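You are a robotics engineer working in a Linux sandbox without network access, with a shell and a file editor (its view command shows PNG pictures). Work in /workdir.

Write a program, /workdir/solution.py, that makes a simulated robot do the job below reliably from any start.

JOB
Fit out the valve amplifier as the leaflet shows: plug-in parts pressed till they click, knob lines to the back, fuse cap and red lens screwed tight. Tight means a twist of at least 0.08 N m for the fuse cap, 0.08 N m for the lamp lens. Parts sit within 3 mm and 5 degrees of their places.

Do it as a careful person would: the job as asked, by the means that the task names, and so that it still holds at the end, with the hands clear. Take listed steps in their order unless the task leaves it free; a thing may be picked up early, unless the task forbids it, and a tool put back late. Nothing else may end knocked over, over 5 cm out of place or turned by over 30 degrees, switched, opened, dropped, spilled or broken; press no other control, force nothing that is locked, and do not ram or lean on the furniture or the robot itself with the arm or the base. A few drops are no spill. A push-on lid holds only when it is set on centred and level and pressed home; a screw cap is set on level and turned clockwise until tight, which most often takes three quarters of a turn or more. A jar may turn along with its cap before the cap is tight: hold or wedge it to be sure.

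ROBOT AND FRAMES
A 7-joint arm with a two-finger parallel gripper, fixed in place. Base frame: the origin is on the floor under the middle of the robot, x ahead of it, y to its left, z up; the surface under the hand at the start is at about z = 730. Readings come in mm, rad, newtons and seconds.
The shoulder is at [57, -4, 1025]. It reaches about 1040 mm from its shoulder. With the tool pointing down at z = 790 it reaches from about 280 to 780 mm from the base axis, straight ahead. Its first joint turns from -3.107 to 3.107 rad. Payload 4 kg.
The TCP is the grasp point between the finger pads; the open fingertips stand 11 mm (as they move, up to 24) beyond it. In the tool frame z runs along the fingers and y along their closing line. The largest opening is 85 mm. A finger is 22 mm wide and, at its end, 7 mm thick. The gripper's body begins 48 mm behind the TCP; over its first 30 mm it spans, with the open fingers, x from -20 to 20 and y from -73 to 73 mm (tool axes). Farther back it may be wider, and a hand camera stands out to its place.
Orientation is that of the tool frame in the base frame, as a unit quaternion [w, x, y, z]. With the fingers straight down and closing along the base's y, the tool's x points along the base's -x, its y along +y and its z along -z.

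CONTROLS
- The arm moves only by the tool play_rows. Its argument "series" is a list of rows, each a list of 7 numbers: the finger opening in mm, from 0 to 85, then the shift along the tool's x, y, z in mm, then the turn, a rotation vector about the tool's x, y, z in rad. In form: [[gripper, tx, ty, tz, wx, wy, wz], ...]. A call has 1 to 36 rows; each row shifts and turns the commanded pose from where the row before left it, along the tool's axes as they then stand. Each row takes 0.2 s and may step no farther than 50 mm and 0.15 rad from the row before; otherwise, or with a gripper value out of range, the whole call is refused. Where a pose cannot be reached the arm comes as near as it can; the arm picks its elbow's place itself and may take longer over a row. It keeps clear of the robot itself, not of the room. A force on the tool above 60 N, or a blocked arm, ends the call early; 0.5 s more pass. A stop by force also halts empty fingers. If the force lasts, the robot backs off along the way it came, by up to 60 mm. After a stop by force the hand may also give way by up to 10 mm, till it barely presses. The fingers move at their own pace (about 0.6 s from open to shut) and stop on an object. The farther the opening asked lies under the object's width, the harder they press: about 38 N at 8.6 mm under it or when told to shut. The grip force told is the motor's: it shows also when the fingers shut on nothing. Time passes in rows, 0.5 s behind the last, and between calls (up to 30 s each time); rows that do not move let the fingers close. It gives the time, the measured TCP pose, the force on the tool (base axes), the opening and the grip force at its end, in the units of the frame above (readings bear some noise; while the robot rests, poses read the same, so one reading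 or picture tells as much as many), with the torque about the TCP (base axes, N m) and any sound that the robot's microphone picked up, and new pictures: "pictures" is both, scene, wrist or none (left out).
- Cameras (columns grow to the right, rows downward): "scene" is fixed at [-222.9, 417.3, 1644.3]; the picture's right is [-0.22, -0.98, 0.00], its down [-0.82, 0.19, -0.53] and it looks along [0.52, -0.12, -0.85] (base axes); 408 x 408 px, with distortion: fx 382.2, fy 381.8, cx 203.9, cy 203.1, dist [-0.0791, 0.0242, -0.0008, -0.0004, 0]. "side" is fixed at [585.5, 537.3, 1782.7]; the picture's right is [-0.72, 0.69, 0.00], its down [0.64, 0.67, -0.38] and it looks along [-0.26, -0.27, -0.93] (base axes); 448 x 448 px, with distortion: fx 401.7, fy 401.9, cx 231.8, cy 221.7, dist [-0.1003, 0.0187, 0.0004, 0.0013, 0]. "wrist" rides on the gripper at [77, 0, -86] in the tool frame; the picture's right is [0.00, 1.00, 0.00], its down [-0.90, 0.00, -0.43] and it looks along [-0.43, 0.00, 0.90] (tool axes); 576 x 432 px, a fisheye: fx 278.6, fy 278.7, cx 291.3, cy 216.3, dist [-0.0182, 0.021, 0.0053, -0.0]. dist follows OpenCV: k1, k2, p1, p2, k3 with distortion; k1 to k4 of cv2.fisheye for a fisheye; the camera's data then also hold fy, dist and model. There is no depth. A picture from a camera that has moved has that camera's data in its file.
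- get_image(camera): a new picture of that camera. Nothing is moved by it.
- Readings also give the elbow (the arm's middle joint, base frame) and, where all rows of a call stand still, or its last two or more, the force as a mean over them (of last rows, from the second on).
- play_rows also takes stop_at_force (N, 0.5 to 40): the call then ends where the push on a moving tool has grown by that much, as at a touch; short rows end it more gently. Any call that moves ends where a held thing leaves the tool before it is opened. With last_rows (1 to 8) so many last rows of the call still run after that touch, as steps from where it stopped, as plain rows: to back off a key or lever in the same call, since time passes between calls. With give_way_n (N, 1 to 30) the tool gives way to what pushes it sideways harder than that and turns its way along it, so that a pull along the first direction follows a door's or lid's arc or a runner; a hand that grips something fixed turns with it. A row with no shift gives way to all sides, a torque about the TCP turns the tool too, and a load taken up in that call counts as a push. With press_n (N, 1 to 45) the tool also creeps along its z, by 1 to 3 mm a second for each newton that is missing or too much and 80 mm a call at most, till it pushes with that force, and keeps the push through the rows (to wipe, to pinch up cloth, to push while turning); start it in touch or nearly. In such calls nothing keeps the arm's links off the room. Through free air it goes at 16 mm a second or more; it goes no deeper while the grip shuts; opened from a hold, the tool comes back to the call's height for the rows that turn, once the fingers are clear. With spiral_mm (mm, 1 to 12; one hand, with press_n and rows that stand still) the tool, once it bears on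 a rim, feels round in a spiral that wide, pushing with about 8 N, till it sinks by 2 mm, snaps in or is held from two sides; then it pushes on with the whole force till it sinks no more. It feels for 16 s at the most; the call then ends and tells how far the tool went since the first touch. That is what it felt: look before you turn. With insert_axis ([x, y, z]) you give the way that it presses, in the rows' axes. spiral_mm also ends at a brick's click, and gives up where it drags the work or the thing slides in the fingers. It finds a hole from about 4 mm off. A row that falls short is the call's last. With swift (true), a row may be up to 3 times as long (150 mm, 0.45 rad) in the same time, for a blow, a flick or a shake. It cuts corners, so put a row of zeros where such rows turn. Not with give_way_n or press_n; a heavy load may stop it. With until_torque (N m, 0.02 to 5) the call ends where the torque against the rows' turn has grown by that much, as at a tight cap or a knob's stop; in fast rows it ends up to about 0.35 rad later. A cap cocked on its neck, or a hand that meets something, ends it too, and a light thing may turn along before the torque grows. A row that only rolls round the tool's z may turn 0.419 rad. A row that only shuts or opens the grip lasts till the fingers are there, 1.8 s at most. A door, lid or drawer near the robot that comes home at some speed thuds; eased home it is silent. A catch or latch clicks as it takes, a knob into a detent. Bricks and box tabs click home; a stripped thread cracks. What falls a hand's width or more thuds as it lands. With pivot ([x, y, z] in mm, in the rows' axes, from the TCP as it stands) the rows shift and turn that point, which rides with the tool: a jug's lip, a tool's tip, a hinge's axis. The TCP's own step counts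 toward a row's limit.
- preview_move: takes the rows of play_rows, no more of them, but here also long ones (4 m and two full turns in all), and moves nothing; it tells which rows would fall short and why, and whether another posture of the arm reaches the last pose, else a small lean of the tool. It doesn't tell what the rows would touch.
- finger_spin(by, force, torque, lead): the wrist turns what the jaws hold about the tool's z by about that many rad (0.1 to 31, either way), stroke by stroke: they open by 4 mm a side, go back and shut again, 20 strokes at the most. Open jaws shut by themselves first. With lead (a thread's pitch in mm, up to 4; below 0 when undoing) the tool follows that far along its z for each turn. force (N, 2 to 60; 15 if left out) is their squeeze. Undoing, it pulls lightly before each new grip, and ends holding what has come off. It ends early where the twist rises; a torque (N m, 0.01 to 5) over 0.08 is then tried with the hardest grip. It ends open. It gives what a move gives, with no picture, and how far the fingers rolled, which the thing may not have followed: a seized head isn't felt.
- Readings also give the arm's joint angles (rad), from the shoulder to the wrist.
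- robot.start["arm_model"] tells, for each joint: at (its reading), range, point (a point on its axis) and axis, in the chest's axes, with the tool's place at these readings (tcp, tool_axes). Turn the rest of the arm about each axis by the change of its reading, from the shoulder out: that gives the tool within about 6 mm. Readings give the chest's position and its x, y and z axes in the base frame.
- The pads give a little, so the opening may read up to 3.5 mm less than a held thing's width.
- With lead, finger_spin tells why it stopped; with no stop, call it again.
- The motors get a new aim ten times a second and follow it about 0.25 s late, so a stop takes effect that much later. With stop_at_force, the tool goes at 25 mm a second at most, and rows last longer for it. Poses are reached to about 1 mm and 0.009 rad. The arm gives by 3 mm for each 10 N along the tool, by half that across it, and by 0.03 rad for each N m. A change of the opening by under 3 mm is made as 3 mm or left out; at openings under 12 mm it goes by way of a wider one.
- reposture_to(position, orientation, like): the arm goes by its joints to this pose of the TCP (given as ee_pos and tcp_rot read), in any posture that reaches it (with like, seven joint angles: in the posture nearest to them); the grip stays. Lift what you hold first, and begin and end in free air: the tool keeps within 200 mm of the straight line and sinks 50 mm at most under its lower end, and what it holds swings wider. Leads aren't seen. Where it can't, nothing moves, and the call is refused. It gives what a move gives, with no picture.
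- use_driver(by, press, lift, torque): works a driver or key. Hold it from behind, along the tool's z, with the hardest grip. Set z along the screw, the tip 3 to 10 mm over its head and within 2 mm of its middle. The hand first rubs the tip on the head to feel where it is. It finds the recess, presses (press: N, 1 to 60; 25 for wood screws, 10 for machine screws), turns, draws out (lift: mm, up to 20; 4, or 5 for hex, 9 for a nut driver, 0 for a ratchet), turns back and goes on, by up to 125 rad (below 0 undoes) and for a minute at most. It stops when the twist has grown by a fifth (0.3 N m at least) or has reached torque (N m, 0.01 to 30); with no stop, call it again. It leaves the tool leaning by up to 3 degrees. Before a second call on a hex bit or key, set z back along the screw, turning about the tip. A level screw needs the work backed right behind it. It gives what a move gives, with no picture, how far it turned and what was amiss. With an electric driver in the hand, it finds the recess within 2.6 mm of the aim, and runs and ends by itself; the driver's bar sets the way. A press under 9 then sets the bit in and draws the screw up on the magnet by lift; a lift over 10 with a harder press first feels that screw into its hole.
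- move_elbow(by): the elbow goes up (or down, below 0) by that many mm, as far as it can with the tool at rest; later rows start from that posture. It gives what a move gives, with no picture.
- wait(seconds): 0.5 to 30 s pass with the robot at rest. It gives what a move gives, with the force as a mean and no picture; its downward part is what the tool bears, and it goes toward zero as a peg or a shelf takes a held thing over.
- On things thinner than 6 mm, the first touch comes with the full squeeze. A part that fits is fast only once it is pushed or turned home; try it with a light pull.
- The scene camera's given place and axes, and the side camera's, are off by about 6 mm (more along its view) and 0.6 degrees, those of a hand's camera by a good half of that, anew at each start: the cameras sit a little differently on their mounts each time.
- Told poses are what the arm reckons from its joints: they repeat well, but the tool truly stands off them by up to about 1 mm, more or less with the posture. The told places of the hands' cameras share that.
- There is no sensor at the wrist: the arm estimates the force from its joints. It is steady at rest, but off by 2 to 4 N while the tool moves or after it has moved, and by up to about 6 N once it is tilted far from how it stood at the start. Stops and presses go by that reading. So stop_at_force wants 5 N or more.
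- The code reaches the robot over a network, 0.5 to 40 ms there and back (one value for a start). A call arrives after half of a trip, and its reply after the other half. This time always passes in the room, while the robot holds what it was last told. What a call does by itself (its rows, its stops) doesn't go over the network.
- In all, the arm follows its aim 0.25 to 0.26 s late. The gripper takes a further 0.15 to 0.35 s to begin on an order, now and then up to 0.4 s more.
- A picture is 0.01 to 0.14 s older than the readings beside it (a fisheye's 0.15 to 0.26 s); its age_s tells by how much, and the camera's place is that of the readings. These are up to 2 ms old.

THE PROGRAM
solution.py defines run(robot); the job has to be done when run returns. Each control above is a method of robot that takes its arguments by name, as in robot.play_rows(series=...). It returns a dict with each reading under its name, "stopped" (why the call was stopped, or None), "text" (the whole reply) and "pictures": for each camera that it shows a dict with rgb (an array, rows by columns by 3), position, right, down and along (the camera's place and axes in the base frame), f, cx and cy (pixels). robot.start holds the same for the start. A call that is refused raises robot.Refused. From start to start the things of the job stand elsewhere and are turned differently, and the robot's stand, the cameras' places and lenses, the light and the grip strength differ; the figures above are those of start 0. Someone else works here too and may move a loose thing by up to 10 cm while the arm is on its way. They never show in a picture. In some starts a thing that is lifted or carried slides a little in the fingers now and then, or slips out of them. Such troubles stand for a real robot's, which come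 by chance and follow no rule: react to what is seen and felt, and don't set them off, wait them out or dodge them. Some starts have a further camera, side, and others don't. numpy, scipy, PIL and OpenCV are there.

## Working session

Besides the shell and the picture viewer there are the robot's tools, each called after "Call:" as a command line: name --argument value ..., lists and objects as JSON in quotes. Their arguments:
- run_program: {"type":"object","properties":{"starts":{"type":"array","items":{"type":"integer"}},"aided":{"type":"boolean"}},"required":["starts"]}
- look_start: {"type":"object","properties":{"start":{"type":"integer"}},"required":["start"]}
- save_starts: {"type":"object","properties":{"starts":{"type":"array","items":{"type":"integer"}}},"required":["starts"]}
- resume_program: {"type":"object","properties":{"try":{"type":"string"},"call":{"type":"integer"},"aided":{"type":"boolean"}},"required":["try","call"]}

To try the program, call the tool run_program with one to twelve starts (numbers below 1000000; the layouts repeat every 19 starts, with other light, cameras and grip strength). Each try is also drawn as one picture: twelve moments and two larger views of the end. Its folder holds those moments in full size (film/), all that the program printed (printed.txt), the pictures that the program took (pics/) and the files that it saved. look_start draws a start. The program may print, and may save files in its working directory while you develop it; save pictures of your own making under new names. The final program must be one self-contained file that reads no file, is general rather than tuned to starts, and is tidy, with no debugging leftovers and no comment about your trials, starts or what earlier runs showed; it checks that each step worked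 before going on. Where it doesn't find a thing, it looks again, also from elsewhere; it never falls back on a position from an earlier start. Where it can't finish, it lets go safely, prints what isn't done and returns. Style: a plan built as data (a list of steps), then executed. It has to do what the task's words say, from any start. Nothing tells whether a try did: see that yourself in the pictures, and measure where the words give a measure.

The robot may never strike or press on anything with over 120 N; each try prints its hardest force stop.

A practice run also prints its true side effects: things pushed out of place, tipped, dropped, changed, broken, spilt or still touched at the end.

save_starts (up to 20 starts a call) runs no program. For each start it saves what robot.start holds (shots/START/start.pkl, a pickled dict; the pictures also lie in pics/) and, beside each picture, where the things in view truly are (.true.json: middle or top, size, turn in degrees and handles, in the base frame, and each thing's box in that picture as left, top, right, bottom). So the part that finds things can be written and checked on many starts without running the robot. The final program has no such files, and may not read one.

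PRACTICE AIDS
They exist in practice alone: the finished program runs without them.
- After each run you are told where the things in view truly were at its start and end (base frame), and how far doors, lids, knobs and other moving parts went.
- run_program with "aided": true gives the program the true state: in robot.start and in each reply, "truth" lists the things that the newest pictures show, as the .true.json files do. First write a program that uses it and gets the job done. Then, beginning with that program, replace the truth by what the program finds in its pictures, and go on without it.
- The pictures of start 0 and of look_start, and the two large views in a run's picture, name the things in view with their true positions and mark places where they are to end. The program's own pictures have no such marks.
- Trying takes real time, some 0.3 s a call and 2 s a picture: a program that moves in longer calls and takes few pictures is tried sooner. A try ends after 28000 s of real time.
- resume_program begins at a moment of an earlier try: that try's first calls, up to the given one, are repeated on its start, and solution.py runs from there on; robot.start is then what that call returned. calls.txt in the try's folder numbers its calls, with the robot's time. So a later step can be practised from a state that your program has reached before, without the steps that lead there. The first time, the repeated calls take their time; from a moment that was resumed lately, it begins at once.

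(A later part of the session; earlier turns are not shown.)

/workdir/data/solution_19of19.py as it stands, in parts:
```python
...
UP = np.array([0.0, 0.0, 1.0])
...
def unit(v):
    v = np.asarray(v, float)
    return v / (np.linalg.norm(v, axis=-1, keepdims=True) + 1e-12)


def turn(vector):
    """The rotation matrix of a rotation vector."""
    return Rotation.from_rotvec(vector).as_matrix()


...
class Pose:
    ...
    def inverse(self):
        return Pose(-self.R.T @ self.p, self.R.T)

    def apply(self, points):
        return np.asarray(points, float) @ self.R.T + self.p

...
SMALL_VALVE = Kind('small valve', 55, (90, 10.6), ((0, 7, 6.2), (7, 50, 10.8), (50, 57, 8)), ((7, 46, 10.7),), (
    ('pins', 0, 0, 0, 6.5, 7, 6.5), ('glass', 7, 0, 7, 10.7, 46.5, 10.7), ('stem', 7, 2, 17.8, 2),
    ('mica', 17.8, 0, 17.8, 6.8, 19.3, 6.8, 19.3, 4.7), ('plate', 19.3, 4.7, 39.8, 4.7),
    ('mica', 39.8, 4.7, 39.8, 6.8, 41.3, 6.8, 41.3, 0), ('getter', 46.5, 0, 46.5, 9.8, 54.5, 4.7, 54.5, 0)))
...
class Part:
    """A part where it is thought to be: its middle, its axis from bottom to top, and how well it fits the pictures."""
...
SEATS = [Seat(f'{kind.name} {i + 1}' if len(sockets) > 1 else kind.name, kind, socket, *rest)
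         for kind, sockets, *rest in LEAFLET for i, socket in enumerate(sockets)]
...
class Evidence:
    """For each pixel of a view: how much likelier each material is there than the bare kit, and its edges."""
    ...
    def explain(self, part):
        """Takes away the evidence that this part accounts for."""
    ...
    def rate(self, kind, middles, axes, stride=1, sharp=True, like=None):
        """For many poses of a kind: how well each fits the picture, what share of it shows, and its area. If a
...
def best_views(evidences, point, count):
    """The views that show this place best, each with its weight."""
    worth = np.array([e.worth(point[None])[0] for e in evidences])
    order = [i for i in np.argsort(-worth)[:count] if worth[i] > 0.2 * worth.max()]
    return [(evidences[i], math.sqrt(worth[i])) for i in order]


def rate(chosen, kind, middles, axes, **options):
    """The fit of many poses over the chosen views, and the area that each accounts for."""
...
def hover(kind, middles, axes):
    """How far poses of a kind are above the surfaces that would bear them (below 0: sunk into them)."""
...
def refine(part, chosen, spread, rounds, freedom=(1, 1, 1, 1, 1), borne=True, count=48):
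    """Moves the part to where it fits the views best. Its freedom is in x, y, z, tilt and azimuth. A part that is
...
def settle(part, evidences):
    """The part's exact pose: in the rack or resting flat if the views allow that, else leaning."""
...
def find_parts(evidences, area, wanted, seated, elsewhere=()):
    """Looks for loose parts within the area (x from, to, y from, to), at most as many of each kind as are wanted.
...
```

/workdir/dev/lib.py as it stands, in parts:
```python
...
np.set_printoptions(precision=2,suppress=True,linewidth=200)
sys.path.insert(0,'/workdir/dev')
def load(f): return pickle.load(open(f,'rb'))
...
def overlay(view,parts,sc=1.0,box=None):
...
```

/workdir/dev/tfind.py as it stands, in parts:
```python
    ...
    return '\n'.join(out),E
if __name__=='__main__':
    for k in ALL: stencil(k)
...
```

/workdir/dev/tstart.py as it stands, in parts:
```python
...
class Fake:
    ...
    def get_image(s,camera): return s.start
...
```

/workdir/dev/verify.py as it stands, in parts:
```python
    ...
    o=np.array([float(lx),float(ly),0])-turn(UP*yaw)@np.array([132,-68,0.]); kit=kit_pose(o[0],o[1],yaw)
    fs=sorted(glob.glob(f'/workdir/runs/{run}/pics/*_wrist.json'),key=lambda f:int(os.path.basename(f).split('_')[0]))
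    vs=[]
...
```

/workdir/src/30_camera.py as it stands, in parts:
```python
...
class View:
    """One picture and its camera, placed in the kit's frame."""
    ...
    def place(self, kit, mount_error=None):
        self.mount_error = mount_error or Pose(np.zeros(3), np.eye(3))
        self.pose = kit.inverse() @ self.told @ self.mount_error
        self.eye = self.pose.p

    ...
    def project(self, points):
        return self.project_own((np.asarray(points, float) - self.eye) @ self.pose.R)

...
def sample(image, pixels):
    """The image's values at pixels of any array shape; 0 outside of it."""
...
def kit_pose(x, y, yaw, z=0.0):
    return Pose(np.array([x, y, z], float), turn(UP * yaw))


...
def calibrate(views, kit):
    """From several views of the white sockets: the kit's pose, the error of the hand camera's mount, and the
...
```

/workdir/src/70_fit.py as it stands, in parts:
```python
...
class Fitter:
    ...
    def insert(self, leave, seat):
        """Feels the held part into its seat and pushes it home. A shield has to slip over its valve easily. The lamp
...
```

View /workdir/runs/043_start3039/film.png

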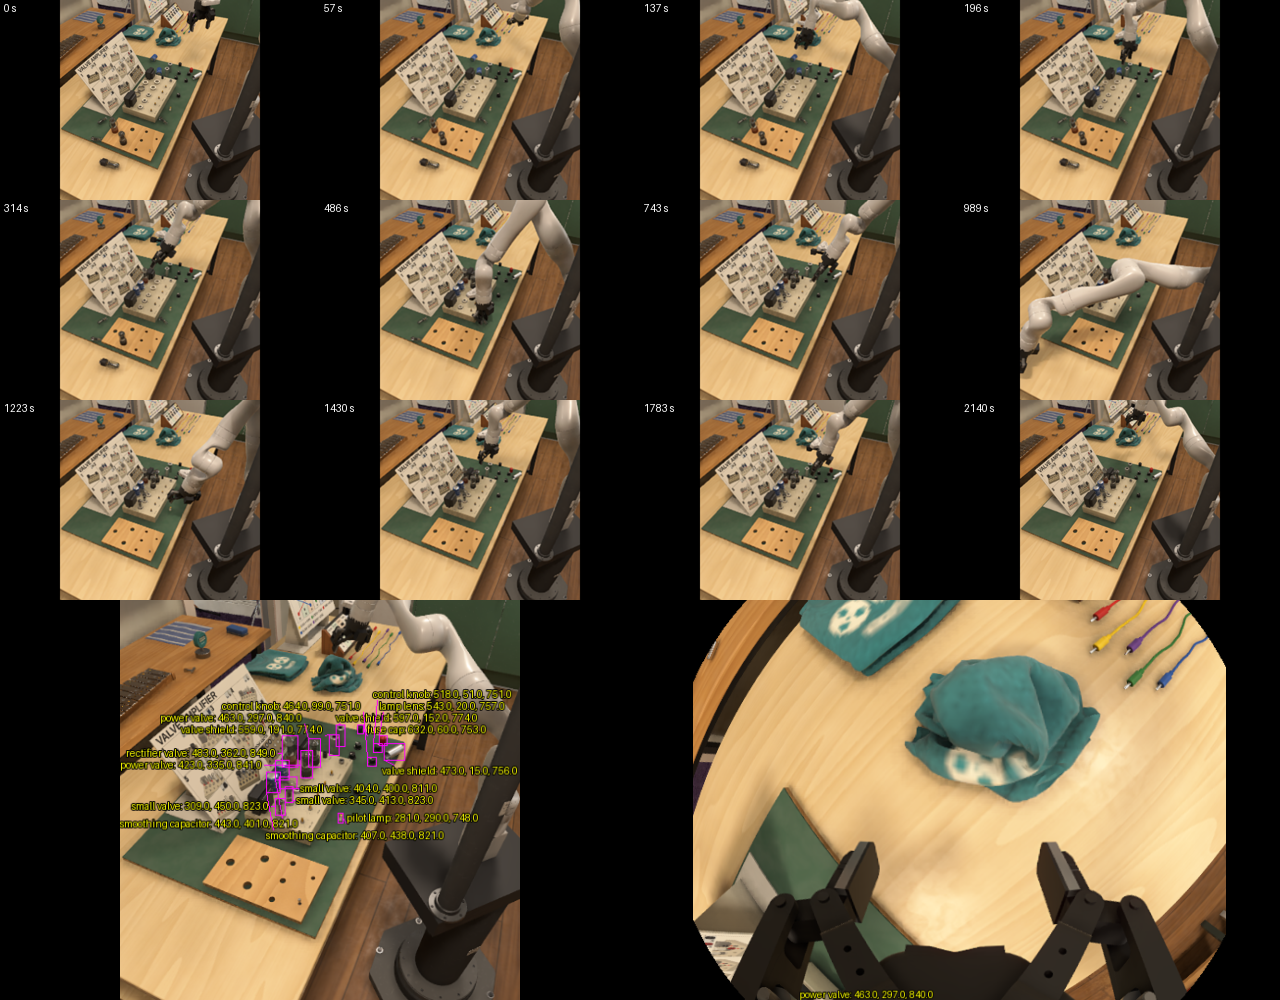

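```bash
cd /workdir && cat src/60_bench.py
```

```text
# ---------------------------------------------------------------- keeping track of the parts

WORK_AREA = (-600, 580, -232, 300)
UNSEEN = ((-600, 580, -232, 300, 730, 815), (-365, -205, -30, 95, 730, 860))
CHASSIS_SIGHTS = ((60, (0, 0), 1.4), (-70, (-0.45, -0.2), 0.5), (-110, (0, -0.2), 0), (0, (0, -0.5), 0),
                  (100, (0, -0.2), 0), (50, (0.45, -0.2), -0.5), (-60, (0, 0), -1.4))  # x, slant, roll
SURVEY = ((90, -160), (270, -160), (450, -140), (450, 110), (270, 70), (0, 0),
          (-270, 90), (-450, 90), (-450, -140), (-270, -160), (-90, -160))


class Bench:
    """Knows where the kit and its parts are, and looks again when asked."""

    def __init__(self, arm, eyes):
        self.arm, self.eyes = arm, eyes
        self.loose, self.seated = [], {}
        self.surveys = 0

    def parts(self, without=None):
        return [part for part in (*self.loose, *self.seated.values()) if part is not without]

    def forget(self, part):
        self.loose = [other for other in self.loose if other is not part]

    def stock(self, kind):
        """The loose parts of a kind, in the order in which to try them: those that have given the least trouble,
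        those that lie in the way on the chassis, those that were seen best."""
        def rank(part):
            misses = sum(np.linalg.norm(pose.p - part.middle) < 50 for pose in self.arm.barred)
            return misses, floor_height(part.middle) < CHASSIS_TOP, -part.score
        return sorted((part for part in self.loose if part.kind is kind), key=rank)

    def wanted(self):
        """How many parts of each kind are not yet in their seats."""
        return collections.Counter(seat.kind for seat in SEATS if seat not in self.seated)

    def find_kit(self):
        """Locates the kit, with other cameras if the first does not serve."""
        fixed = [name for name in ('scene', 'side') if name in self.arm.robot.start['pictures']]
        for cameras in (['scene'], [*fixed, 'wrist'], fixed[-1:], ['wrist']):
            pictures = [self.arm.robot.get_image(camera=name)['pictures'][name] for name in cameras]
            self.arm.kit = locate_kit(pictures)[0]
            with contextlib.suppress(Trouble):
                return self.measure_kit()
        raise Trouble('the amplifier was not found')

    def measure_kit(self):
        """Measures the kit's exact pose with the hand's camera, which is calibrated on it."""
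        arm, eyes, unseen = self.arm, self.eyes, Obstacles(boxes=UNSEEN)
        views = [eyes.look([0, 10, 803], 250, unseen)]
        shift, score = match_rings(views[0], 65)
        if score < 0.6:
            raise Trouble('the chassis is not where the mat suggests')
        arm.kit = arm.kit @ shift
        for x, slant, roll in CHASSIS_SIGHTS:
            with contextlib.suppress(Trouble):
                views.append(eyes.look([x, 10, 803], 215, unseen, slant, roll))
        kit, mount_error, agree = calibrate(views, arm.kit)
        if len(views) < 5 or agree < 0.25:
            raise Trouble('the views of the chassis do not agree')
        arm.kit, eyes.mount_error = kit, mount_error

    def gather(self, sights, obstacles):
        """The evidence from those of the sights (target, distance, slant) that the arm can take."""
        evidences = []
        for target, distance, slant in sights:
            with contextlib.suppress(Trouble):
                evidences.append(Evidence(self.eyes.look(target, distance, obstacles, slant)))
        if not evidences:
            raise Trouble('that place cannot be looked at')
        return evidences

    def survey(self):
        """Looks over the whole work area, from other places each time, and lists the loose parts anew."""
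        shift = heading(2.4 * self.surveys) * 55 * min(self.surveys, 1)
        self.surveys += 1
        sights = [(shift + [x, y, floor_height([x, y, 0])], 250, (0, -0.2 if y < 0 else 0)) for x, y in SURVEY]
        evidences = self.gather(sights, Obstacles(self.parts(), UNSEEN))
        self.loose = find_parts(evidences, WORK_AREA, self.wanted(), self.seated.values())

    def renew(self, evidences, middle, reach):
        """Lists the loose parts around a place anew. One that is not seen again stays listed for a while, unless
        something else is in its place."""
        x, y = middle[:2]
        area = (x - reach, x + reach, y - reach, y + reach)
        old = [part for part in self.loose
               if np.abs(part.middle[:2] - [x, y]).max() < reach and best_views(evidences, part.middle, 1)]
        self.loose = [part for part in self.loose if part not in old]
        self.loose += find_parts(evidences, area, self.wanted(), self.seated.values(), self.loose)
        self.loose += [replace(part, score=0.7 * part.score) for part in old
                       if part.score > LEAST_SCORE and not any(overlaps(part, other) for other in self.loose)]

    def nearest(self, kind, place, within):
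        same = [part for part in self.loose if part.kind is kind and np.linalg.norm((part.middle - place)[:2]) < within]
        return min(same, key=lambda part: np.linalg.norm(part.middle - place), default=None)

    def inspect(self, part, variant=0):
        """Looks closely at the part's place and renews what is known there. Returns the part as it is now, or None.
        Each variant looks from other sides."""
        lying = abs(part.axis[2]) < 0.75
        along = unit(part.axis[:2]) if lying else unit(np.cross(part.middle - self.arm.shoulder, UP)[:2])
        along = along * (0.6 if lying and part.kind in (SHIELD, FUSE_CAP) else 0.42)
        slants = [along, -along, *([] if lying else [0.3 * unit((self.arm.shoulder - part.middle)[:2])])]
        slants = [slant + 0.2 * min(variant, 1) * heading(2.4 * variant)[:2] for slant in slants]
        sights = [(part.middle, 165 + 0.4 * part.kind.length, slant) for slant in slants]
        evidences = self.gather(sights, Obstacles(self.parts()))
        while self.nearest(part.kind, part.middle, 30):
            self.forget(self.nearest(part.kind, part.middle, 30))
        self.renew(evidences, part.middle, 65)
        return self.nearest(part.kind, part.middle, 30)

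    def lean(self, part):
        """By how many degrees a part leans that should stand upright on its bottom."""
        aside = 0.3 * unit(np.cross(part.middle - self.arm.shoulder, UP)[:2])
        sights = [(part.at(0.8 * part.kind.length), 170, side * aside + [0, -0.15]) for side in (1, -1)]
        chosen = [(evidence, 1.0) for evidence in self.gather(sights, Obstacles([*self.parts(), part]))]
        steps = np.radians(np.arange(-12, 12.1, 0.5))
        axes = unit(grid(steps, steps, 1).reshape(-1, 3))
        fit, _ = rate(chosen, part.kind, part.at(0) + axes * part.kind.length / 2, axes, like=part)
        return math.degrees(angle_between(axes[fit.argmax()], UP))

    def search_around(self, place):
        """Looks over the surroundings of a place where a part has gone missing."""
        middle = np.array([place[0], max(place[1], -150), 0])
        spots = [middle + 75 * heading(a) for a in (np.arange(4) + 0.5) * math.pi / 2]
        sights = [(spot + UP * max(floor_height(spot), TABLE_TOP), 240, 0.25 * unit(spot - middle)[:2])
                  for spot in spots]
        self.renew(self.gather(sights, Obstacles(self.parts(), UNSEEN)), middle, 135)
```

```bash
cd /workdir && export OMP_NUM_THREADS=1 && cat > dev/t3039.py <<'E'
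import sys,json; sys.path.insert(0,'/workdir/dev')
from lib import *
def run_views(run,lx,ly,yaw,lo=0,hi=1e9):
    yaw=math.radians(yaw); o=np.array([lx,ly,0.])-turn(UP*yaw)@np.array([132,-68,0.]); kit=kit_pose(o[0],o[1],yaw)
    out=[]
    for f in sorted(glob.glob(f'/workdir/runs/{run}/pics/*_wrist.json'),key=lambda f:int(os.path.basename(f).split('_')[0])):
        n=int(os.path.basename(f).split('_')[0])
        if lo<=n<=hi:
            d=json.load(open(f)); d['rgb']=cv2.imread(f[:-4]+'png')[:,:,::-1]; out.append((n,View(d,kit,None,85)))
    return out,kit
if __name__=='__main__':
    vs,kit=run_views('043_start3039',445,216,-45)
    c=np.array([-27,33,811.]); tiles=[]
    print([(n,v.eye.round().astype(int).tolist()) for n,v in vs if 300<n<420])
    for n,v in vs:
        if n>330 and np.linalg.norm(v.eye-c)<300 and sample(v.free,v.project(c[None]))[0]>.9 and len(tiles)<10:
            t=overlay(v,[],box=(c,130,260)); cv2.putText(t,str(n),(2,14),0,.5,(0,255,255),1); tiles.append(t)
    while len(tiles)<10: tiles.append(tiles[0]*0)
    cv2.imwrite('v/t.png',np.vstack([np.hstack(tiles[:5]),np.hstack(tiles[5:])]))
E
python dev/t3039.py; sed -n 300,375p runs/043_start3039/calls.txt | awk '{printf "%s:%s:%s ",$1,$2,substr($4,1,3)}'
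```

```text
[(301, [-382, 195, 883]), (318, [-199, -49, 935]), (321, [-356, -49, 936]), (326, [-257, -49, 918]), (348, [-29, -16, 1000]), (351, [-129, -34, 996]), (353, [-329, 190, 922]), (355, [-186, 130, 921]), (359, [-362, 187, 869]), (387, [67, 95, 1024]), (389, [-123, 96, 1025]), (391, [-125, -95, 1024]), (394, [66, -96, 1024]), (396, [52, -138, 990]), (398, [228, -175, 985]), (400, [409, -155, 973]), (402, [408, 144, 978]), (404, [228, 105, 992]), (407, [-42, 35, 1042]), (409, [-311, 126, 1003]), (411, [-492, 126, 978]), (413, [-492, -154, 974]), (415, [-311, -173, 999]), (417, [-165, -159, 986])]
300:636.8:pla 301:638.4:pla 302:643.1:rep 303:643.1:get 304:646.9:rep 305:650.5:rep 306:650.5:get 307:655.8:rep 308:655.8:get 309:659.9:rep 310:659.9:get 311:662.4:pla 312:668.0:rep 313:668.0:get 314:669.1:pla 315:670.4:pla 316:671.1:pla 317:672.5:pla 318:673.6:pla 319:675.2:rep 320:678.9:rep 321:684.6:rep 322:686.7:rep 323:688.3:pla 324:689.2:pla 325:701.6:pla 326:703.6:pla 327:704.9:pla 328:706.6:rep 329:709.5:rep 330:712.3:rep 331:715.5:rep 332:716.6:rep 333:718.0:pla 334:719.0:pla 335:719.7:pla 336:722.4:pla 337:723.9:pla 338:725.5:pla 339:731.6:rep 340:731.6:get 341:733.8:rep 342:733.8:get 343:736.9:rep 344:736.9:get 345:742.9:rep 346:742.9:get 347:748.4:rep 348:748.4:get 349:752.4:rep 350:752.5:get 351:754.8:rep 352:754.8:get 353:758.3:rep 354:758.3:get 355:760.4:rep 356:760.5:get 357:762.0:rep 358:763.4:rep 359:763.4:get 360:765.7:rep 361:765.7:get 362:767.9:rep 363:768.0:get 364:771.8:rep 365:771.8:get 366:773.9:rep 367:773.9:get 368:775.5:rep 369:775.5:get 370:791.9:rep 371:796.1:rep 372:797.4:rep 373:797.4:get 374:799.9:rep 375:799.9:get 
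```

View /workdir/v/t.png

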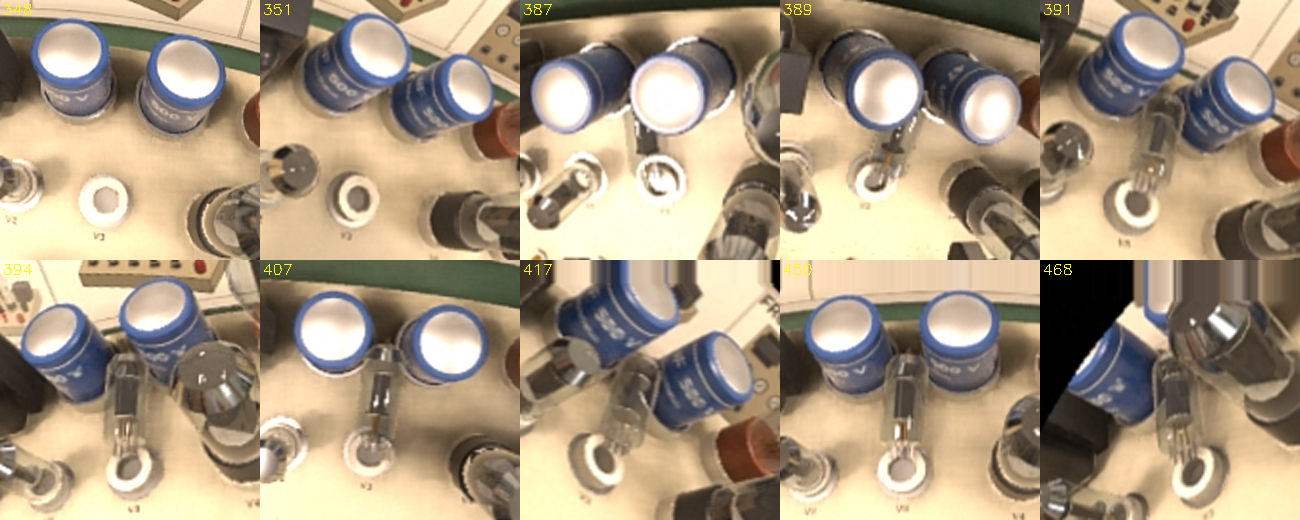

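```bash
cd /workdir && sed -n 175,490p src/40_find.py
```

```text
        density['mirror'] = 0.6 * bare + 0.7 * density['metal'] + 0.2 * density['glass']
        for name in ('glass', 'stem', 'pins', 'mica'):
            density[name] = density[name] + 0.25 * bare
        bare = bare + anything * np.where(sum(shows) > 1, 0.8, 0.15).astype(np.float32) + 3
        odds = [np.log((density[name] + 3) / bare).clip(-3, 4) / 3 for name in MATERIALS[:-1]]
        self.foreground = np.maximum.reduce(odds) * view.free
        self.odds = np.stack(odds + [0.25 - 0.7 * np.maximum(self.foreground, 0)]).astype(np.float32)
        dx, dy = (cv2.Sobel(self.colour, cv2.CV_32F, *order, scale=1 / 8) for order in ((1, 0), (0, 1)))
        self.tensor = np.dstack([(dx * dx).mean(axis=2), (dx * dy).mean(axis=2), (dy * dy).mean(axis=2)])

    @staticmethod
    def balance(view, ground):
        """Gains that give the mat, or else the chassis or table, its usual colour."""
        for block, usual in ((1, MAT_COLOUR), (3, [207, 209, 183]), (0, [213, 200, 157])):
            pixels = view.rgb[(ground == block) & (view.free > 0)]
            if len(pixels) > 3000:
                return (usual / np.median(pixels[::5], axis=0)).astype(np.float32)
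        return np.ones(3, np.float32)

    def explain(self, part):
        """Takes away the evidence that this part accounts for."""
        mask = np.zeros(self.depth.shape, np.uint8)
        cv2.fillConvexPoly(mask, cv2.convexHull(np.rint(self.view.project(part.balls()[:, :3])).astype(np.int32)), 1)
        mask = cv2.dilate(mask, np.ones((3, 3), np.uint8)) > 0
        self.odds[:-1, mask] = np.minimum(self.odds[:-1, mask], 0)
        self.odds[-1, mask] = self.foreground[mask] = 0
        self.tensor[mask] *= 0.05

    def worth(self, points):
        """How well this view shows these places."""
        distance = np.linalg.norm(points - self.view.eye, axis=-1)
        return (sample(self.depth, self.view.project(points)) > distance - 3) * (200 / distance) ** 3

    def rate(self, kind, middles, axes, stride=1, sharp=True, like=None):
        """For many poses of a kind: how well each fits the picture, what share of it shows, and its area. If a
        pose is given that they are all like, they share its stencil."""
        view, shape = self.view, stencil(kind)
        toward = view.eye - middles
        distance = np.linalg.norm(toward, axis=1, keepdims=True)
        cosine = np.clip((axes * toward).sum(axis=1) / distance[:, 0], -1, 1)
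        front = unit(toward / distance - axes * cosine[:, None] + 1e-6)
        frames = (np.stack([axes, front, np.cross(axes, front)], axis=1) @ view.pose.R).astype(np.float32)
        centre = (-toward @ view.pose.R)[:, None].astype(np.float32)
        angle = np.arccos(cosine)
        if like:
            angle = np.full(len(axes), angle_between(like.axis, view.eye - like.middle))
        index = np.rint(angle / STENCIL_ANGLES[1]).astype(int)

        def seen(points):
            own = points[index] @ frames + centre
            pixels = view.project_own(own)
            column = np.clip(pixels[..., 0] + 0.5, 0, self.depth.shape[1] - 1).astype(np.int32)
            row = np.clip(pixels[..., 1] + 0.5, 0, self.depth.shape[0] - 1).astype(np.int32)
            inside = (row > 0) & (row < self.depth.shape[0] - 1) & (column > 0) & (column < self.depth.shape[1] - 1)
            return pixels, row, column, inside & (self.depth[row, column] > np.sqrt((own * own).sum(axis=-1)) - 4)

        _, row, column, shown = seen(shape.spots[:, ::stride])
        fit = (self.odds[shape.materials[index, ::stride], row, column] * shown).mean(axis=1)
        if sharp:
            pixels, _, _, edge_shown = seen(shape.edges)
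            x, y = np.moveaxis(unit(seen(shape.edges + shape.tangents)[0] - pixels), -1, 0)
            xx, xy, yy = np.moveaxis(sample(self.tensor, pixels), -1, 0)
            strength = np.sqrt(np.maximum((xx - yy) * (y * y - x * x) - 4 * xy * x * y, 0))
            fit = fit + ((strength / (strength + 0.08) - 0.15) * edge_shown).mean(axis=1)
        return fit, shown.mean(axis=1), shape.area[index]


def best_views(evidences, point, count):
    """The views that show this place best, each with its weight."""
    worth = np.array([e.worth(point[None])[0] for e in evidences])
    order = [i for i in np.argsort(-worth)[:count] if worth[i] > 0.2 * worth.max()]
    return [(evidences[i], math.sqrt(worth[i])) for i in order]


def rate(chosen, kind, middles, axes, **options):
    """The fit of many poses over the chosen views, and the area that each accounts for."""
    total, shown, area = 0, 0, 0
    for evidence, weight in chosen:
        fit, share, size = evidence.rate(kind, middles, axes, **options)
        total = total + weight * size * fit
        shown = shown + weight * size * np.maximum(share, 0.6)
        area = area + weight * size * share
    return total / shown, area / sum(weight for _, weight in chosen)


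@functools.lru_cache(maxsize=None)
def floor_map():
    places = grid(np.arange(-700.0, 700), np.arange(-300.0, 400), 0)
    table = TABLE_TOP * (places[..., 1] > BLOCK_LO[0, 1] - 3)
    height = np.maximum(cv2.erode(floor_height(places), np.ones((3, 3))), table)
    behind = (np.abs(places[..., 0]) < LEAFLET_HALF - 2) & (places[..., 1] > LEAFLET_FOOT[1] + 2)
    height[behind] = LEAFLET_FOOT[2] - (places[behind, 1] - LEAFLET_FOOT[1] - 2) * LEAFLET_NORMAL[1] / LEAFLET_NORMAL[2]
    for x, y, radius in RACK_HOLES:
        height[np.hypot(places[..., 0] - x, places[..., 1] - y) < radius + 1.5] = MAT_TOP
    for s in CLAMPS + WHITE_SOCKETS:
        radius = np.hypot(places[..., 0] - s.x, places[..., 1] - s.y)
        height[(s.inner < radius) & (radius < s.outer)] = s.rim
    return height


def hover(kind, middles, axes):
    """How far poses of a kind are above the surfaces that would bear them (below 0: sunk into them)."""
    points = Part(kind, np.zeros(3), UP).balls()[::2, :3]
    side = unit(np.cross(axes, UP) + [1e-6, 0, 0])
    points = points @ np.stack([np.cross(side, axes), side, axes], axis=1) + middles[:, None]
    column = np.clip(points[..., 0] + 700.5, 0, 1399).astype(int)
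    row = np.clip(points[..., 1] + 300.5, 0, 699).astype(int)
    return (points[..., 2] - floor_map()[row, column]).min(axis=1)


def refine(part, chosen, spread, rounds, freedom=(1, 1, 1, 1, 1), borne=True, count=48):
    """Moves the part to where it fits the views best. Its freedom is in x, y, z, tilt and azimuth. A part that is
    borne has to touch the ground."""
    random = np.random.default_rng(1)
    start, lever = part, max(part.kind.length / 2.5, 8)
    basis, mask = np.array(across(part.axis)), np.array(freedom, float)
    mean, root = np.zeros(5), np.diag(mask * spread)

    def score(values):
        middles, axes = start.middle + values[:, :3], unit(start.axis + values[:, 3:] @ basis / lever)
        fit, _ = rate(chosen, part.kind, middles, axes, like=part)
        if borne:
            fit = fit - 0.4 * np.tanh(np.maximum(np.abs(hover(part.kind, middles, axes)) - 1, 0) / 8)
        return fit, middles, axes

    for _ in range(rounds):
        noise = random.standard_normal((count // 2, 5))
        values = mean + np.vstack([noise, -noise]) @ root.T
        elite = values[np.argsort(-score(values)[0])[:count // 5]]
        scatter = (elite - mean).T @ (elite - mean) / len(elite)
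        root = np.linalg.cholesky(0.6 * scatter + 0.3 * root @ root.T + 1e-9 * np.eye(5)) * mask[:, None]
        mean = elite.mean(axis=0)
        (fit,), (middle,), (axis,) = score(mean[None])
        part = replace(part, middle=middle, axis=axis, score=float(fit))
    return part


def rack_places(kind):
    """The poses in which this kind stands in the holes of the rack that are made for it."""
    sunk = min(RACK_TOP - MAT_TOP, kind.drums[0][1])
    return [Part(kind, np.array([x, y, RACK_TOP - sunk + kind.length / 2]), UP)
            for x, y, radius in RACK_HOLES
            if 0.3 < radius - kind.drums[0][2] < 1.2 and (kind is FUSE or len(kind.drums) > 2)]


def at_rest(part):
    """The nearest pose in which the part lies flat or stands, if there is one close by."""
    kind, standing = part.kind, abs(part.axis[2]) > 0.7
    azimuth = math.atan2(part.axis[1], part.axis[0])
    axis = UP * np.sign(part.axis[2]) if standing else heading(azimuth, math.radians(kind.rest[0]))
    height = kind.length / 2 if standing else kind.rest[1]
    ground = min(BLOCK_HI[:4, 2], key=lambda z: abs(z + height - part.middle[2]))
    middle = part.middle * [1, 1, 0] + UP * (ground + height)
    if angle_between(axis, part.axis) < 0.45 and abs(middle[2] - part.middle[2]) < 7:
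        return replace(part, middle=middle, axis=axis)
    return None


def knob_line(part, chosen):
    """The azimuth of the white line on top of an upright part, and how much brighter it is than the rest."""
    angles = np.radians(np.arange(0, 360, 2))
    spokes = np.array([heading(a) for a in angles])[:, None] * np.arange(4, 8.6, 0.5)[:, None]
    spokes = spokes + part.at(part.kind.length)
    chosen = [(e, weight) for e, weight in chosen if e.worth(spokes).min() > 0]
    if not chosen:
        return 0.0, 0.0
    profile = sum(weight * sample(e.colour, e.view.project(spokes)).mean(axis=(1, 2)) for e, weight in chosen)
    profile = (profile - np.median(profile)) / sum(weight for _, weight in chosen)
    bright = np.maximum(profile - 0.5 * profile.max(), 0) * (np.cos(angles - angles[profile.argmax()]) > 0.7)
    return math.atan2(bright @ np.sin(angles), bright @ np.cos(angles)), float(profile.max())


def line_direction(view, top, guess, reach):
    """The exact azimuth of the line on a knob's level top, whose middle is known to within reach, and how well
    the line stands out."""
    grey = np.log(view.rgb.mean(axis=2) + 25)
    face = grid(np.arange(2.0 - reach, 8.1 + reach, 0.25), np.arange(-2.5 - reach, 2.6 + reach, 0.25), 0)

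    def trace(azimuth):
        patch = sample(grey, view.project(top + face @ about_z(azimuth).T))
        ridge = np.minimum(patch[6:-6] - patch[12:], patch[6:-6] - patch[:-12])
        bars = np.lib.stride_tricks.sliding_window_view(ridge, 25, axis=1)
        strength = (bars.mean(axis=2) - 0.5 * bars.std(axis=2))[4:-4]
        row, column = np.unravel_index(strength.argmax(), strength.shape)
        return strength.max(), patch[row + 4:row + 17, column:column + 25]

    azimuth = max(guess + np.radians(np.arange(-24, 25, 4)), key=lambda a: trace(a)[0])
    for _ in range(3):
        bar = trace(azimuth)[1]
        weight = np.maximum(bar - (0.7 * np.maximum(bar[0], bar[-1]) + 0.3 * bar.max(axis=0)), 0) + 1e-6
        azimuth += np.polyfit(np.arange(25), np.arange(13) @ weight / weight.sum(axis=0), 1)[0]
    return azimuth, trace(azimuth)[0]


def settle(part, evidences):
    """The part's exact pose: in the rack or resting flat if the views allow that, else leaning."""
    chosen = best_views(evidences, part.middle, 5)
    if not chosen:
        return replace(part, score=0.0)
    free = refine(part, chosen, 1.5, 8)
    options = [(free, 0.0)]
    flat = at_rest(free)
    if flat:
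        alike = angle_between(flat.axis, free.axis) < 0.09 and abs(flat.middle[2] - free.middle[2]) < 3.5
        bonus = 0.03 if flat.axis[2] < -0.9 else 0.08
        options[0] = (free, -0.2 * alike)
        options.append((refine(flat, chosen, 0.8, 5, (1, 1, 0, 0, abs(flat.axis[2]) < 0.9), count=30), bonus))
    for racked in rack_places(part.kind):
        if np.linalg.norm(racked.middle - part.middle) < 10:
            bonus = 0.4 if part.kind is FUSE else 0.2
            options.append((refine(racked, chosen, 0.4, 4, (1, 1, 0, 0, 0), count=30), bonus))
    best, bonus = max(options, key=lambda option: option[0].score + option[1])
    if best.kind in (KNOB, FUSE_CAP) and best.axis[2] > 0.9:
        line, contrast = knob_line(best, chosen)
        lined = np.clip((contrast - 0.35) / 0.15, -1, 1)
        bonus += 0.2 * lined if best.kind is KNOB else -0.2 * max(lined, 0)
        best = replace(best, line=line if best.kind is KNOB and best.axis[2] > 0.9999 else None)
    if best.kind.length > 50 and floor_height(best.middle) == CHASSIS_TOP:
        bonus += 0.22  # a long part there shows against sockets and other parts
    return replace(best, score=best.score + bonus)


def ends_agree(part, chosen):
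    """From -1 to 1: whether the end faces of a shield or fuse cap look as they should. The cap's open end and the
    shield's lid show a dark middle, and the lid mirrors the coloured ground."""
    a, b = across(part.axis)
    ring, total = np.array([a * math.cos(t) + b * math.sin(t) for t in np.arange(24) * math.pi / 12]), 0.0
    for (evidence, _), side in itertools.product(chosen if part.kind in (SHIELD, FUSE_CAP) else (), (1, -1)):
        face, view = part.at(part.kind.length * (side > 0)), evidence.view
        if side * part.axis @ unit(view.eye - face) > 0.2 and evidence.worth(face + 8 * ring).min() > 0:
            bands = [view.project(face + ring[:, None] * np.array(r)[:, None]) for r in ((4, 5, 6), (8.5, 9.3, 10.1))]
            inner, outer = (np.median([sample(f, band).mean(axis=1) for f in evidence.features], axis=1)
                            for band in bands)
            marked = max((outer[0] - inner[0]) / 45, math.hypot(*outer[1:]) / 12 * (part.kind is SHIELD))
            total += side * np.clip(marked - 1, -1, 1) * (1 if part.kind is SHIELD else -1)
    return float(np.clip(total, -1, 1))


def right_way_round(part, evidences):
    """The part, or the same with its ends swapped if that fits better."""
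    chosen = best_views(evidences, part.middle, 5)
    swapped = settle(replace(part, axis=-part.axis, line=None), evidences)
    return max((part, swapped), key=lambda option: option.score + 0.1 * ends_agree(option, chosen))


def resting_poses(kind, places):
    """The ways in which a part can rest on the ground just under these places: middles [place, way] and axes [way]."""
    tilt, height = math.radians(kind.rest[0]), kind.rest[1]
    count = 24 if kind.length > 60 else 16
    axes = [heading(2 * math.pi * i / count, tilt) for i in range(count)] + [UP, -UP]
    heights = [height] * count + [kind.length / 2] * 2
    for tilt in np.radians([35, 62, 120]):
        axes += [heading(i * math.pi / 6, tilt) for i in range(12)]
        heights += [kind.length / 2 * abs(math.cos(tilt)) * 0.6 + height * 0.6] * 12
    return places[:, None] + UP * (np.array(heights)[:, None] - PLACE_HEIGHT), np.array(axes)


def candidates(kind, evidences, places):
    """Rough poses near the places in which a part of this kind may be."""
    if kind.length > 60:
        places = places[np.rint(places[:, :2].sum(axis=1) / 4) % 2 == 0]
    worth = np.array([e.worth(places) for e in evidences])
    worth = np.sqrt(worth * (worth >= np.sort(worth, axis=0)[-min(2, len(evidences))]))
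    middles, axes = resting_poses(kind, places)
    fit = np.zeros((len(places), len(axes)))
    for evidence, weight in zip(evidences, worth):
        use = np.flatnonzero(weight)
        if len(use):
            poses = middles[use].reshape(-1, 3), np.tile(axes, (len(use), 1))
            value = evidence.rate(kind, *poses, stride=5, sharp=False)[0]
            fit[use] += value.reshape(len(use), -1) * (weight[use] / worth[:, use].sum(axis=0))[:, None]
    fit[:, -36:] -= 0.06
    found = []
    while len(found) < 80 and fit.size and fit.max() > 0.05:
        i, j = np.unravel_index(fit.argmax(), fit.shape)
        found.append(Part(kind, middles[i, j], axes[j], fit[i, j]))
        near = np.linalg.norm(places - places[i], axis=1) < max(12, kind.length * 0.3)
        fit[np.ix_(near, axes @ axes[j] > 0.5)] = 0
        fit[near] -= 0.05
    return found


def overlaps(a, b):
    """Whether two parts would reach well into each other."""
    def core(part):
        radius = min(max(r for _, _, r in part.kind.drums), part.kind.length / 2, 15)
        return np.array([part.at(h) for h in np.linspace(radius, part.kind.length - radius, 7)]), radius
    (p, r), (q, s) = core(a), core(b)
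    return np.linalg.norm(p[:, None] - q, axis=-1).min() < 0.7 * (r + s)


def find_parts(evidences, area, wanted, seated, elsewhere=()):
    """Looks for loose parts within the area (x from, to, y from, to), at most as many of each kind as are wanted.
    One that is too many, together with those that are thought to be elsewhere, has to be seen well."""
    shafts = [Part(FUSE, np.array([s.x, s.y, s.rim + 1 - FUSE.length / 2]), UP) for s in SHAFTS]  # they look like fuses
    known, listed = [*seated, *elsewhere, *shafts], collections.Counter(part.kind for part in elsewhere)
    for evidence in evidences:
        for part in known:
            evidence.explain(part)
    places = grid(np.arange(area[0], area[1], 4.0), np.arange(area[2], area[3], 4.0), 0).reshape(-1, 3)
    places[:, 2] = np.maximum(floor_height(places), TABLE_TOP) + PLACE_HEIGHT
    behind_leaflet = (np.abs(places[:, 0]) < LEAFLET_HALF + 15) & (places[:, 1] > LEAFLET_FOOT[1] + 25)
    places = places[(places[:, 2] < CHASSIS_TOP + 20) & (places[:, 1] > BLOCK_LO[0, 1] - 8) & ~behind_leaflet]
    places = np.vstack([places, places[places[:, 2] > CHASSIS_TOP] + 13 * UP])
    marks = [cv2.dilate(cv2.blur(e.foreground, (3, 3)), np.ones((5, 5), np.uint8)) for e in evidences]

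    def marked(points, least):
        worth = np.array([e.worth(points) for e in evidences]) ** 2
        strength = np.array([sample(mark, e.view.project(points)) for e, mark in zip(evidences, marks)])
        return (worth * strength).sum(axis=0) > least * worth.sum(axis=0)

    places = places[marked(places, 0.45) | (marked(places + 54 * UP, 0.7) & marked(places + 40 * UP, 0.3))]
    wanted, found, queue, order = dict(wanted), [], [], itertools.count()

    def enter(part, stage, hope):
        """Queues a pose by how much of the pictures it may yet account for."""
```

```bash
cd /workdir && sed -n 490,560p src/40_find.py; grep -n "^SMALL_VALVE" -A6 src/10_parts.py; grep -n "def calibrate" -A3 src/*.py; sed -n 1,25p dev/tsame.py | cut -c1-200
```

```text
        """Queues a pose by how much of the pictures it may yet account for."""
        chosen = best_views(evidences, part.middle, 5)
        if chosen:
            (fit,), (size,) = rate(chosen, part.kind, part.middle[None], part.axis[None])
            score = part.score if stage == 2 else fit + hope
            if score > LEAST_SCORE:
                heapq.heappush(queue, (-(score - 0.3) * size ** 0.7, next(order), stage, len(found), part, hope))

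    for kind in [kind for kind, count in wanted.items() if count]:
        for part in candidates(kind, evidences, places) if len(places) else ():
            enter(part, 0, 0.4)
        for part in rack_places(kind):
            if area[0] < part.middle[0] < area[1] and area[2] < part.middle[1] < area[3]:
                enter(part, 1, 0.5)
    while queue:
        _, _, stage, seen, part, hope = heapq.heappop(queue)
        if not wanted[part.kind] or any(overlaps(part, other) for other in (*found, *known)):
            continue
        if any(np.linalg.norm(other.middle - part.middle) < 90 for other in found[seen:]):
            enter(part, min(stage, 1), hope)
        elif stage == 0:
            enter(refine(part, best_views(evidences, part.middle, 3), 2.5, 5, count=36), 1, 0.3)
        elif stage == 1:
            enter(settle(part, evidences), 2, hope)
        elif wanted[part.kind] > listed[part.kind] or part.score > SURE_SCORE:
            part = right_way_round(part, evidences)
            found.append(part)
            wanted[part.kind] -= 1
            for evidence in evidences:
                evidence.explain(part)
    return found
34:SMALL_VALVE = Kind('small valve', 55, (90, 10.6), ((0, 7, 6.2), (7, 50, 10.8), (50, 57, 8)), ((7, 46, 10.7),), (
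35-    ('pins', 0, 0, 0, 6.5, 7, 6.5), ('glass', 7, 0, 7, 10.7, 46.5, 10.7), ('stem', 7, 2, 17.8, 2),
36-    ('mica', 17.8, 0, 17.8, 6.8, 19.3, 6.8, 19.3, 4.7), ('plate', 19.3, 4.7, 39.8, 4.7),
37-    ('mica', 39.8, 4.7, 39.8, 6.8, 41.3, 6.8, 41.3, 0), ('getter', 46.5, 0, 46.5, 9.8, 54.5, 4.7, 54.5, 0)))
38-SHIELD = Kind('valve shield', 64, (90, 14), ((0, 64, 14),), ((0, 64, 14),), (
39-    ('metal', 0, 13, 0, 14, 64, 14, 64, 7), ('hollow', 0, 12.6, 63, 12.6, 63, 0)))
40-LAMP = Kind('pilot lamp', 25, (95, 6), ((0, 9, 4.6), (9, 11, 6.3), (11, 25, 5.5)),
src/30_camera.py:172:def calibrate(views, kit):
src/30_camera.py-173-    """From several views of the white sockets: the kit's pose, the error of the hand camera's mount, and the
src/30_camera.py-174-    share of the sockets' edges that agree with both."""
src/30_camera.py-175-    def unpack(v):
import sys,glob,pickle,hashlib,os,time
for f in sorted(glob.glob(sys.argv[1]+'/*.py')): exec(compile(open(f).read(),f,'exec'))
np.set_printoptions(precision=3,suppress=True,linewidth=200)
d=pickle.load(open('/workdir/data/s5.pkl','rb')); kit=Pose(*d['kit']); m=Pose(*d['mount'])
vs=[View(p,kit,m,85) for p in d['pics']]
P=find_parts([Evidence(v) for v in vs],WORK_AREA,collections.Counter(s.kind for s in SEATS),[])
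out=[np.round([*p.middle,*p.axis,p.score],3).tolist() for p in P]
st=pickle.load(open('/workdir/shots/5/start.pkl','rb'))
class Rb: start=st
arm=Arm(Rb); arm.kit=kit
out.append(np.round(locate_kit([st['pictures']['scene']])[0].p,2).tolist())
for seat in SEATS[::2]:
    p=next(p for p in P if p.kind is seat.kind); mv=plan_fitting(arm,p,seat,[q for q in P if q is not p])
    out.append(mv and [(round(x.cost,4),x.take.pose.p.round(3).tolist()) for x in mv])
    out.append([q.middle.round(2).tolist() for q in free_places(arm,p,P,4)])
    if abs(p.axis[2])<.4:
        for r in (plan_push(arm,p,[q for q in P if q is not p]),plan_roll(arm,p,[q for q in P if q is not p])): out.append(r and r[0].pose.p.round(3).tolist())
for dx in (150,-300):
    q,_=arm.posture([looking_at(np.array([dx,-60,750.]),150,0,0,1.0)],arm.joints); w=q is not None and arm.route(q,Obstacles(P,UNSEEN),[],14); out.append(w and np.round(w,3).tolist())
print(len(P),hashlib.md5(repr(out).encode()).hexdigest(),out[-2:])
```

```bash
cd /workdir && export OMP_NUM_THREADS=1 && grep -n "^LEAST_SCORE\|SURE_SCORE =\|PLACE_HEIGHT =" src/*.py; cat > dev/t3039b.py <<'E'
import sys; sys.path.insert(0,'/workdir/dev')
from t3039 import *
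vs,kit=run_views('043_start3039',445,216,-45)
kit,m,agree=calibrate([v for n,v in vs[1:9]],kit); print(agree,kit.p)
for n,v in vs: v.place(kit,m)
V=dict(vs)
seated=[s.part for s in SEATS[:7]]; wanted=collections.Counter(s.kind for s in SEATS[7:])
true=Part(SMALL_VALVE,kit.inverse().apply(np.array([404,400,811.])),unit(np.array([0.12,1,0.1]))); print(true.middle)
if __name__=='__main__':
  for ns in ([387,389,391,394],[n for n in V if 396<=n<=417],[n for n in V if 440<=n<=462]):
    ev=[Evidence(V[n]) for n in ns]
    for e in ev:
        for p in seated: e.explain(p)
    ch=best_views(ev,true.middle,5)
    print(ns,[(ns[ev.index(e)],round(w,2)) for e,w in ch])
    r=refine(true,ch,1.5,8,borne=False); print(' free',r.middle,r.axis,round(r.score,2),hover(r.kind,r.middle[None],r.axis[None]),[np.round(e.rate(r.kind,r.middle[None],r.axis[None])[:2],2).ravel().tolist() for e,w in ch])
    s=settle(true,ev); print(' settle',s.middle,s.axis,round(s.score,2))
    ev=[Evidence(V[n]) for n in ns]
    print(' ',[(p.kind.name,p.middle.round().tolist(),p.axis.round(2).tolist(),round(p.score,2)) for p in find_parts(ev,(-163,107,-133,137),wanted,seated)])
E
python dev/t3039b.py
```

```text
src/40_find.py:37:LEAST_SCORE, SURE_SCORE = 0.4, 0.65
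src/40_find.py:38:PLACE_HEIGHT = 9.0  # how far above the ground parts are looked for
0.6591796875 [398.58 357.18  -0.09]
[-26.52  34.05 811.09]
[387, 389, 391, 394] [(387, 0.71), (389, 0.71), (394, 0.62), (391, 0.62)]
 free [-26.51  33.4  811.63] [0.06 0.99 0.15] 0.13 [2.55] [[0.07, 1.0], [0.06, 1.0], [0.21, 1.0], [0.19, 1.0]]
 settle [-26.79  33.3  810.65] [0.07 0.98 0.18] 0.34
  [('control knob', [80.0, -137.0, 752.0], [0.0, 0.0, 1.0], np.float64(1.39)), ('pilot lamp', [-37.0, -131.0, 748.0], [-0.97, -0.23, -0.09], 1.09)]
[396, 398, 400, 402, 404, 407, 409, 411, 413, 415, 417] [(407, 0.76), (417, 0.55), (398, 0.38), (415, 0.35)]
 free [-27.52  33.93 809.66] [0.01 1.   0.09] 0.17 [0.71] [[0.38, 1.0], [0.18, 1.0], [-0.06, 1.0], [-0.08, 1.0]]
 settle [-27.2   33.72 810.11] [0.04 0.99 0.15] 0.37
  [('control knob', [80.0, -137.0, 752.0], [0.0, 0.0, 1.0], np.float64(1.36)), ('pilot lamp', [-36.0, -131.0, 748.0], [-0.96, -0.25, -0.09], 1.23)]
[442, 444, 446, 448, 450, 452, 456, 461] [(450, 0.68), (452, 0.51), (448, 0.41)]
 free [-26.89  33.25 811.27] [0.02 0.99 0.1 ] 0.14 [2.47] [[0.32, 1.0], [0.02, 0.98], [-0.06, 1.0]]
 settle [-26.66  33.91 809.2 ] [-0.    0.99  0.1 ] 0.35
  [('control knob', [80.0, -137.0, 752.0], [0.0, 0.0, 1.0], np.float64(1.41)), ('pilot lamp', [-36.0, -131.0, 748.0], [-0.97, -0.25, -0.09], 1.1)]
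```

```bash
cd /workdir && cp solution.py data/solution_v2.py && cat > solution.py <<'E'
def run(robot):
    print(robot.start['text'][:900])
    robot.get_image(camera='wrist')
E
sed -n 1,200p src/20_arm.py | grep -n "def " ; grep -n "class Arm" -A75 src/20_arm.py
```

```text
15:def about_z(a):
20:def about_y(a):
25:def forward(q):
36:def mast_clearance(elbow, wrist):
38:    def distance(a, b):
45:def postures(pose):
76:def finger_tip(gap):
81:def box_skin(lo, hi, step):
87:def balls(points, radius):
93:def hand_pieces(gap):
126:def hand_balls(gap, coarse=False):
143:    def __init__(self, parts=(), boxes=(), above=0.0):
157:    def clearance(self, spheres, enough=30.0):
168:        def near(lows, highs):
187:def placed(spheres, pose):
201:class Arm:
202-    """Moves the tool in the kit's frame and keeps the newest readings."""
203-
204-    def __init__(self, robot):
205-        self.robot = robot
206-        self.kit = Pose(np.zeros(3), np.eye(3))
207-        self.reading = robot.start
208-        self.opening = float(np.clip(self.gap, 0, WIDEST))
209-        self.clicks = 0
210-        self.barred = []  # tool poses that have proved not to work
211-        self.random = np.random.default_rng(0)
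212-
213-    @property
214-    def pose(self):
215-        w, x, y, z = self.reading['tcp_rot']
216-        axes = Rotation.from_quat([x, y, z, w]).as_matrix()
217-        return self.kit.inverse() @ Pose(np.array(self.reading['ee_pos'], float), axes)
218-
219-    @property
220-    def joints(self):
221-        return np.array(self.reading['joint angles'], float)
222-
223-    @property
224-    def gap(self):
225-        return float(self.reading['finger_gap'])
226-
227-    @property
228-    def shoulder(self):
229-        return self.kit.inverse().apply(SHOULDER)
230-
231-    def call(self, name, **arguments):
232-        try:
233-            self.reading = getattr(self.robot, name)(**arguments)
234-        except self.robot.Refused as refusal:
235-            raise Refusal(f'{name} was refused: {refusal}') from refusal
236-        self.clicks += 'snap' in self.reading['text']
237-        return self.reading
238-
239-    def posture(self, poses, near=None):
240-        """The easiest posture for the first pose from which the arm passes smoothly through the others, and its
241-        cost; None and infinity if there is none."""
242-        if any(pose.near(barred, 12, 0.13) for pose in poses for barred in self.barred):
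243-            return None, math.inf
244-        first, cost = postures(self.kit @ poses[0])
245-        last = first
246-        for pose in poses[1:]:
247-            if not np.isfinite(cost).any():
248-                break
249-            q, more = postures(self.kit @ pose)
250-            cost = np.where(np.abs(q - last).max(axis=1) < 0.9, np.maximum(cost, more), np.inf)
251-            last = q
252-        if not np.isfinite(cost).any():
253-            return None, math.inf
254-        best = np.argmin(cost if near is None else cost + 0.12 * np.abs(first - near).sum(axis=1))
255-        return first[best], float(cost[best])
256-
257-    def pose_at(self, q):
258-        return self.kit.inverse() @ Pose(*forward(q)[:2])
259-
260-    def body_clearance(self, q, obstacles, load, enough, gap=None):
261-        """The clearance of forearm, hand and load (balls in the tool frame) over rows of joint angles."""
262-        tcp, tool, elbow, wrist = forward(q)
263-        hand = np.vstack([hand_balls(round(self.gap if gap is None else gap), coarse=True), *load])
264-        points = np.einsum('nij,mj->nmi', tool, hand[:, :3]) + tcp[:, None]
265-        forearm = elbow[:, None] + (wrist - elbow)[:, None] * np.linspace(0, 1, 6)[:, None]
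266-        column = np.hypot(points[..., 0] - SHOULDER[0], points[..., 1]) - hand[:, 3] - 80
267-        mast = mast_clearance(elbow, wrist) + max(0, 16 - mast_clearance(*forward(self.joints)[2:]))
268-        points = self.kit.inverse().apply(np.concatenate([points, forearm], axis=1))
269-        radii = np.tile(np.append(hand[:, 3], np.full(6, 65.0)), len(q))
270-        spheres = np.column_stack([points.reshape(-1, 3), radii])
271-        return min(column.min(), mast.min(), obstacles.clearance(spheres, enough))
272-
273-    def route(self, goal, obstacles, load, margin):
274-        """Postures that lead to the goal along straight lines in joint space, clear of the obstacles. A load
275-        is kept over the table."""
276-        start = self.joints
```

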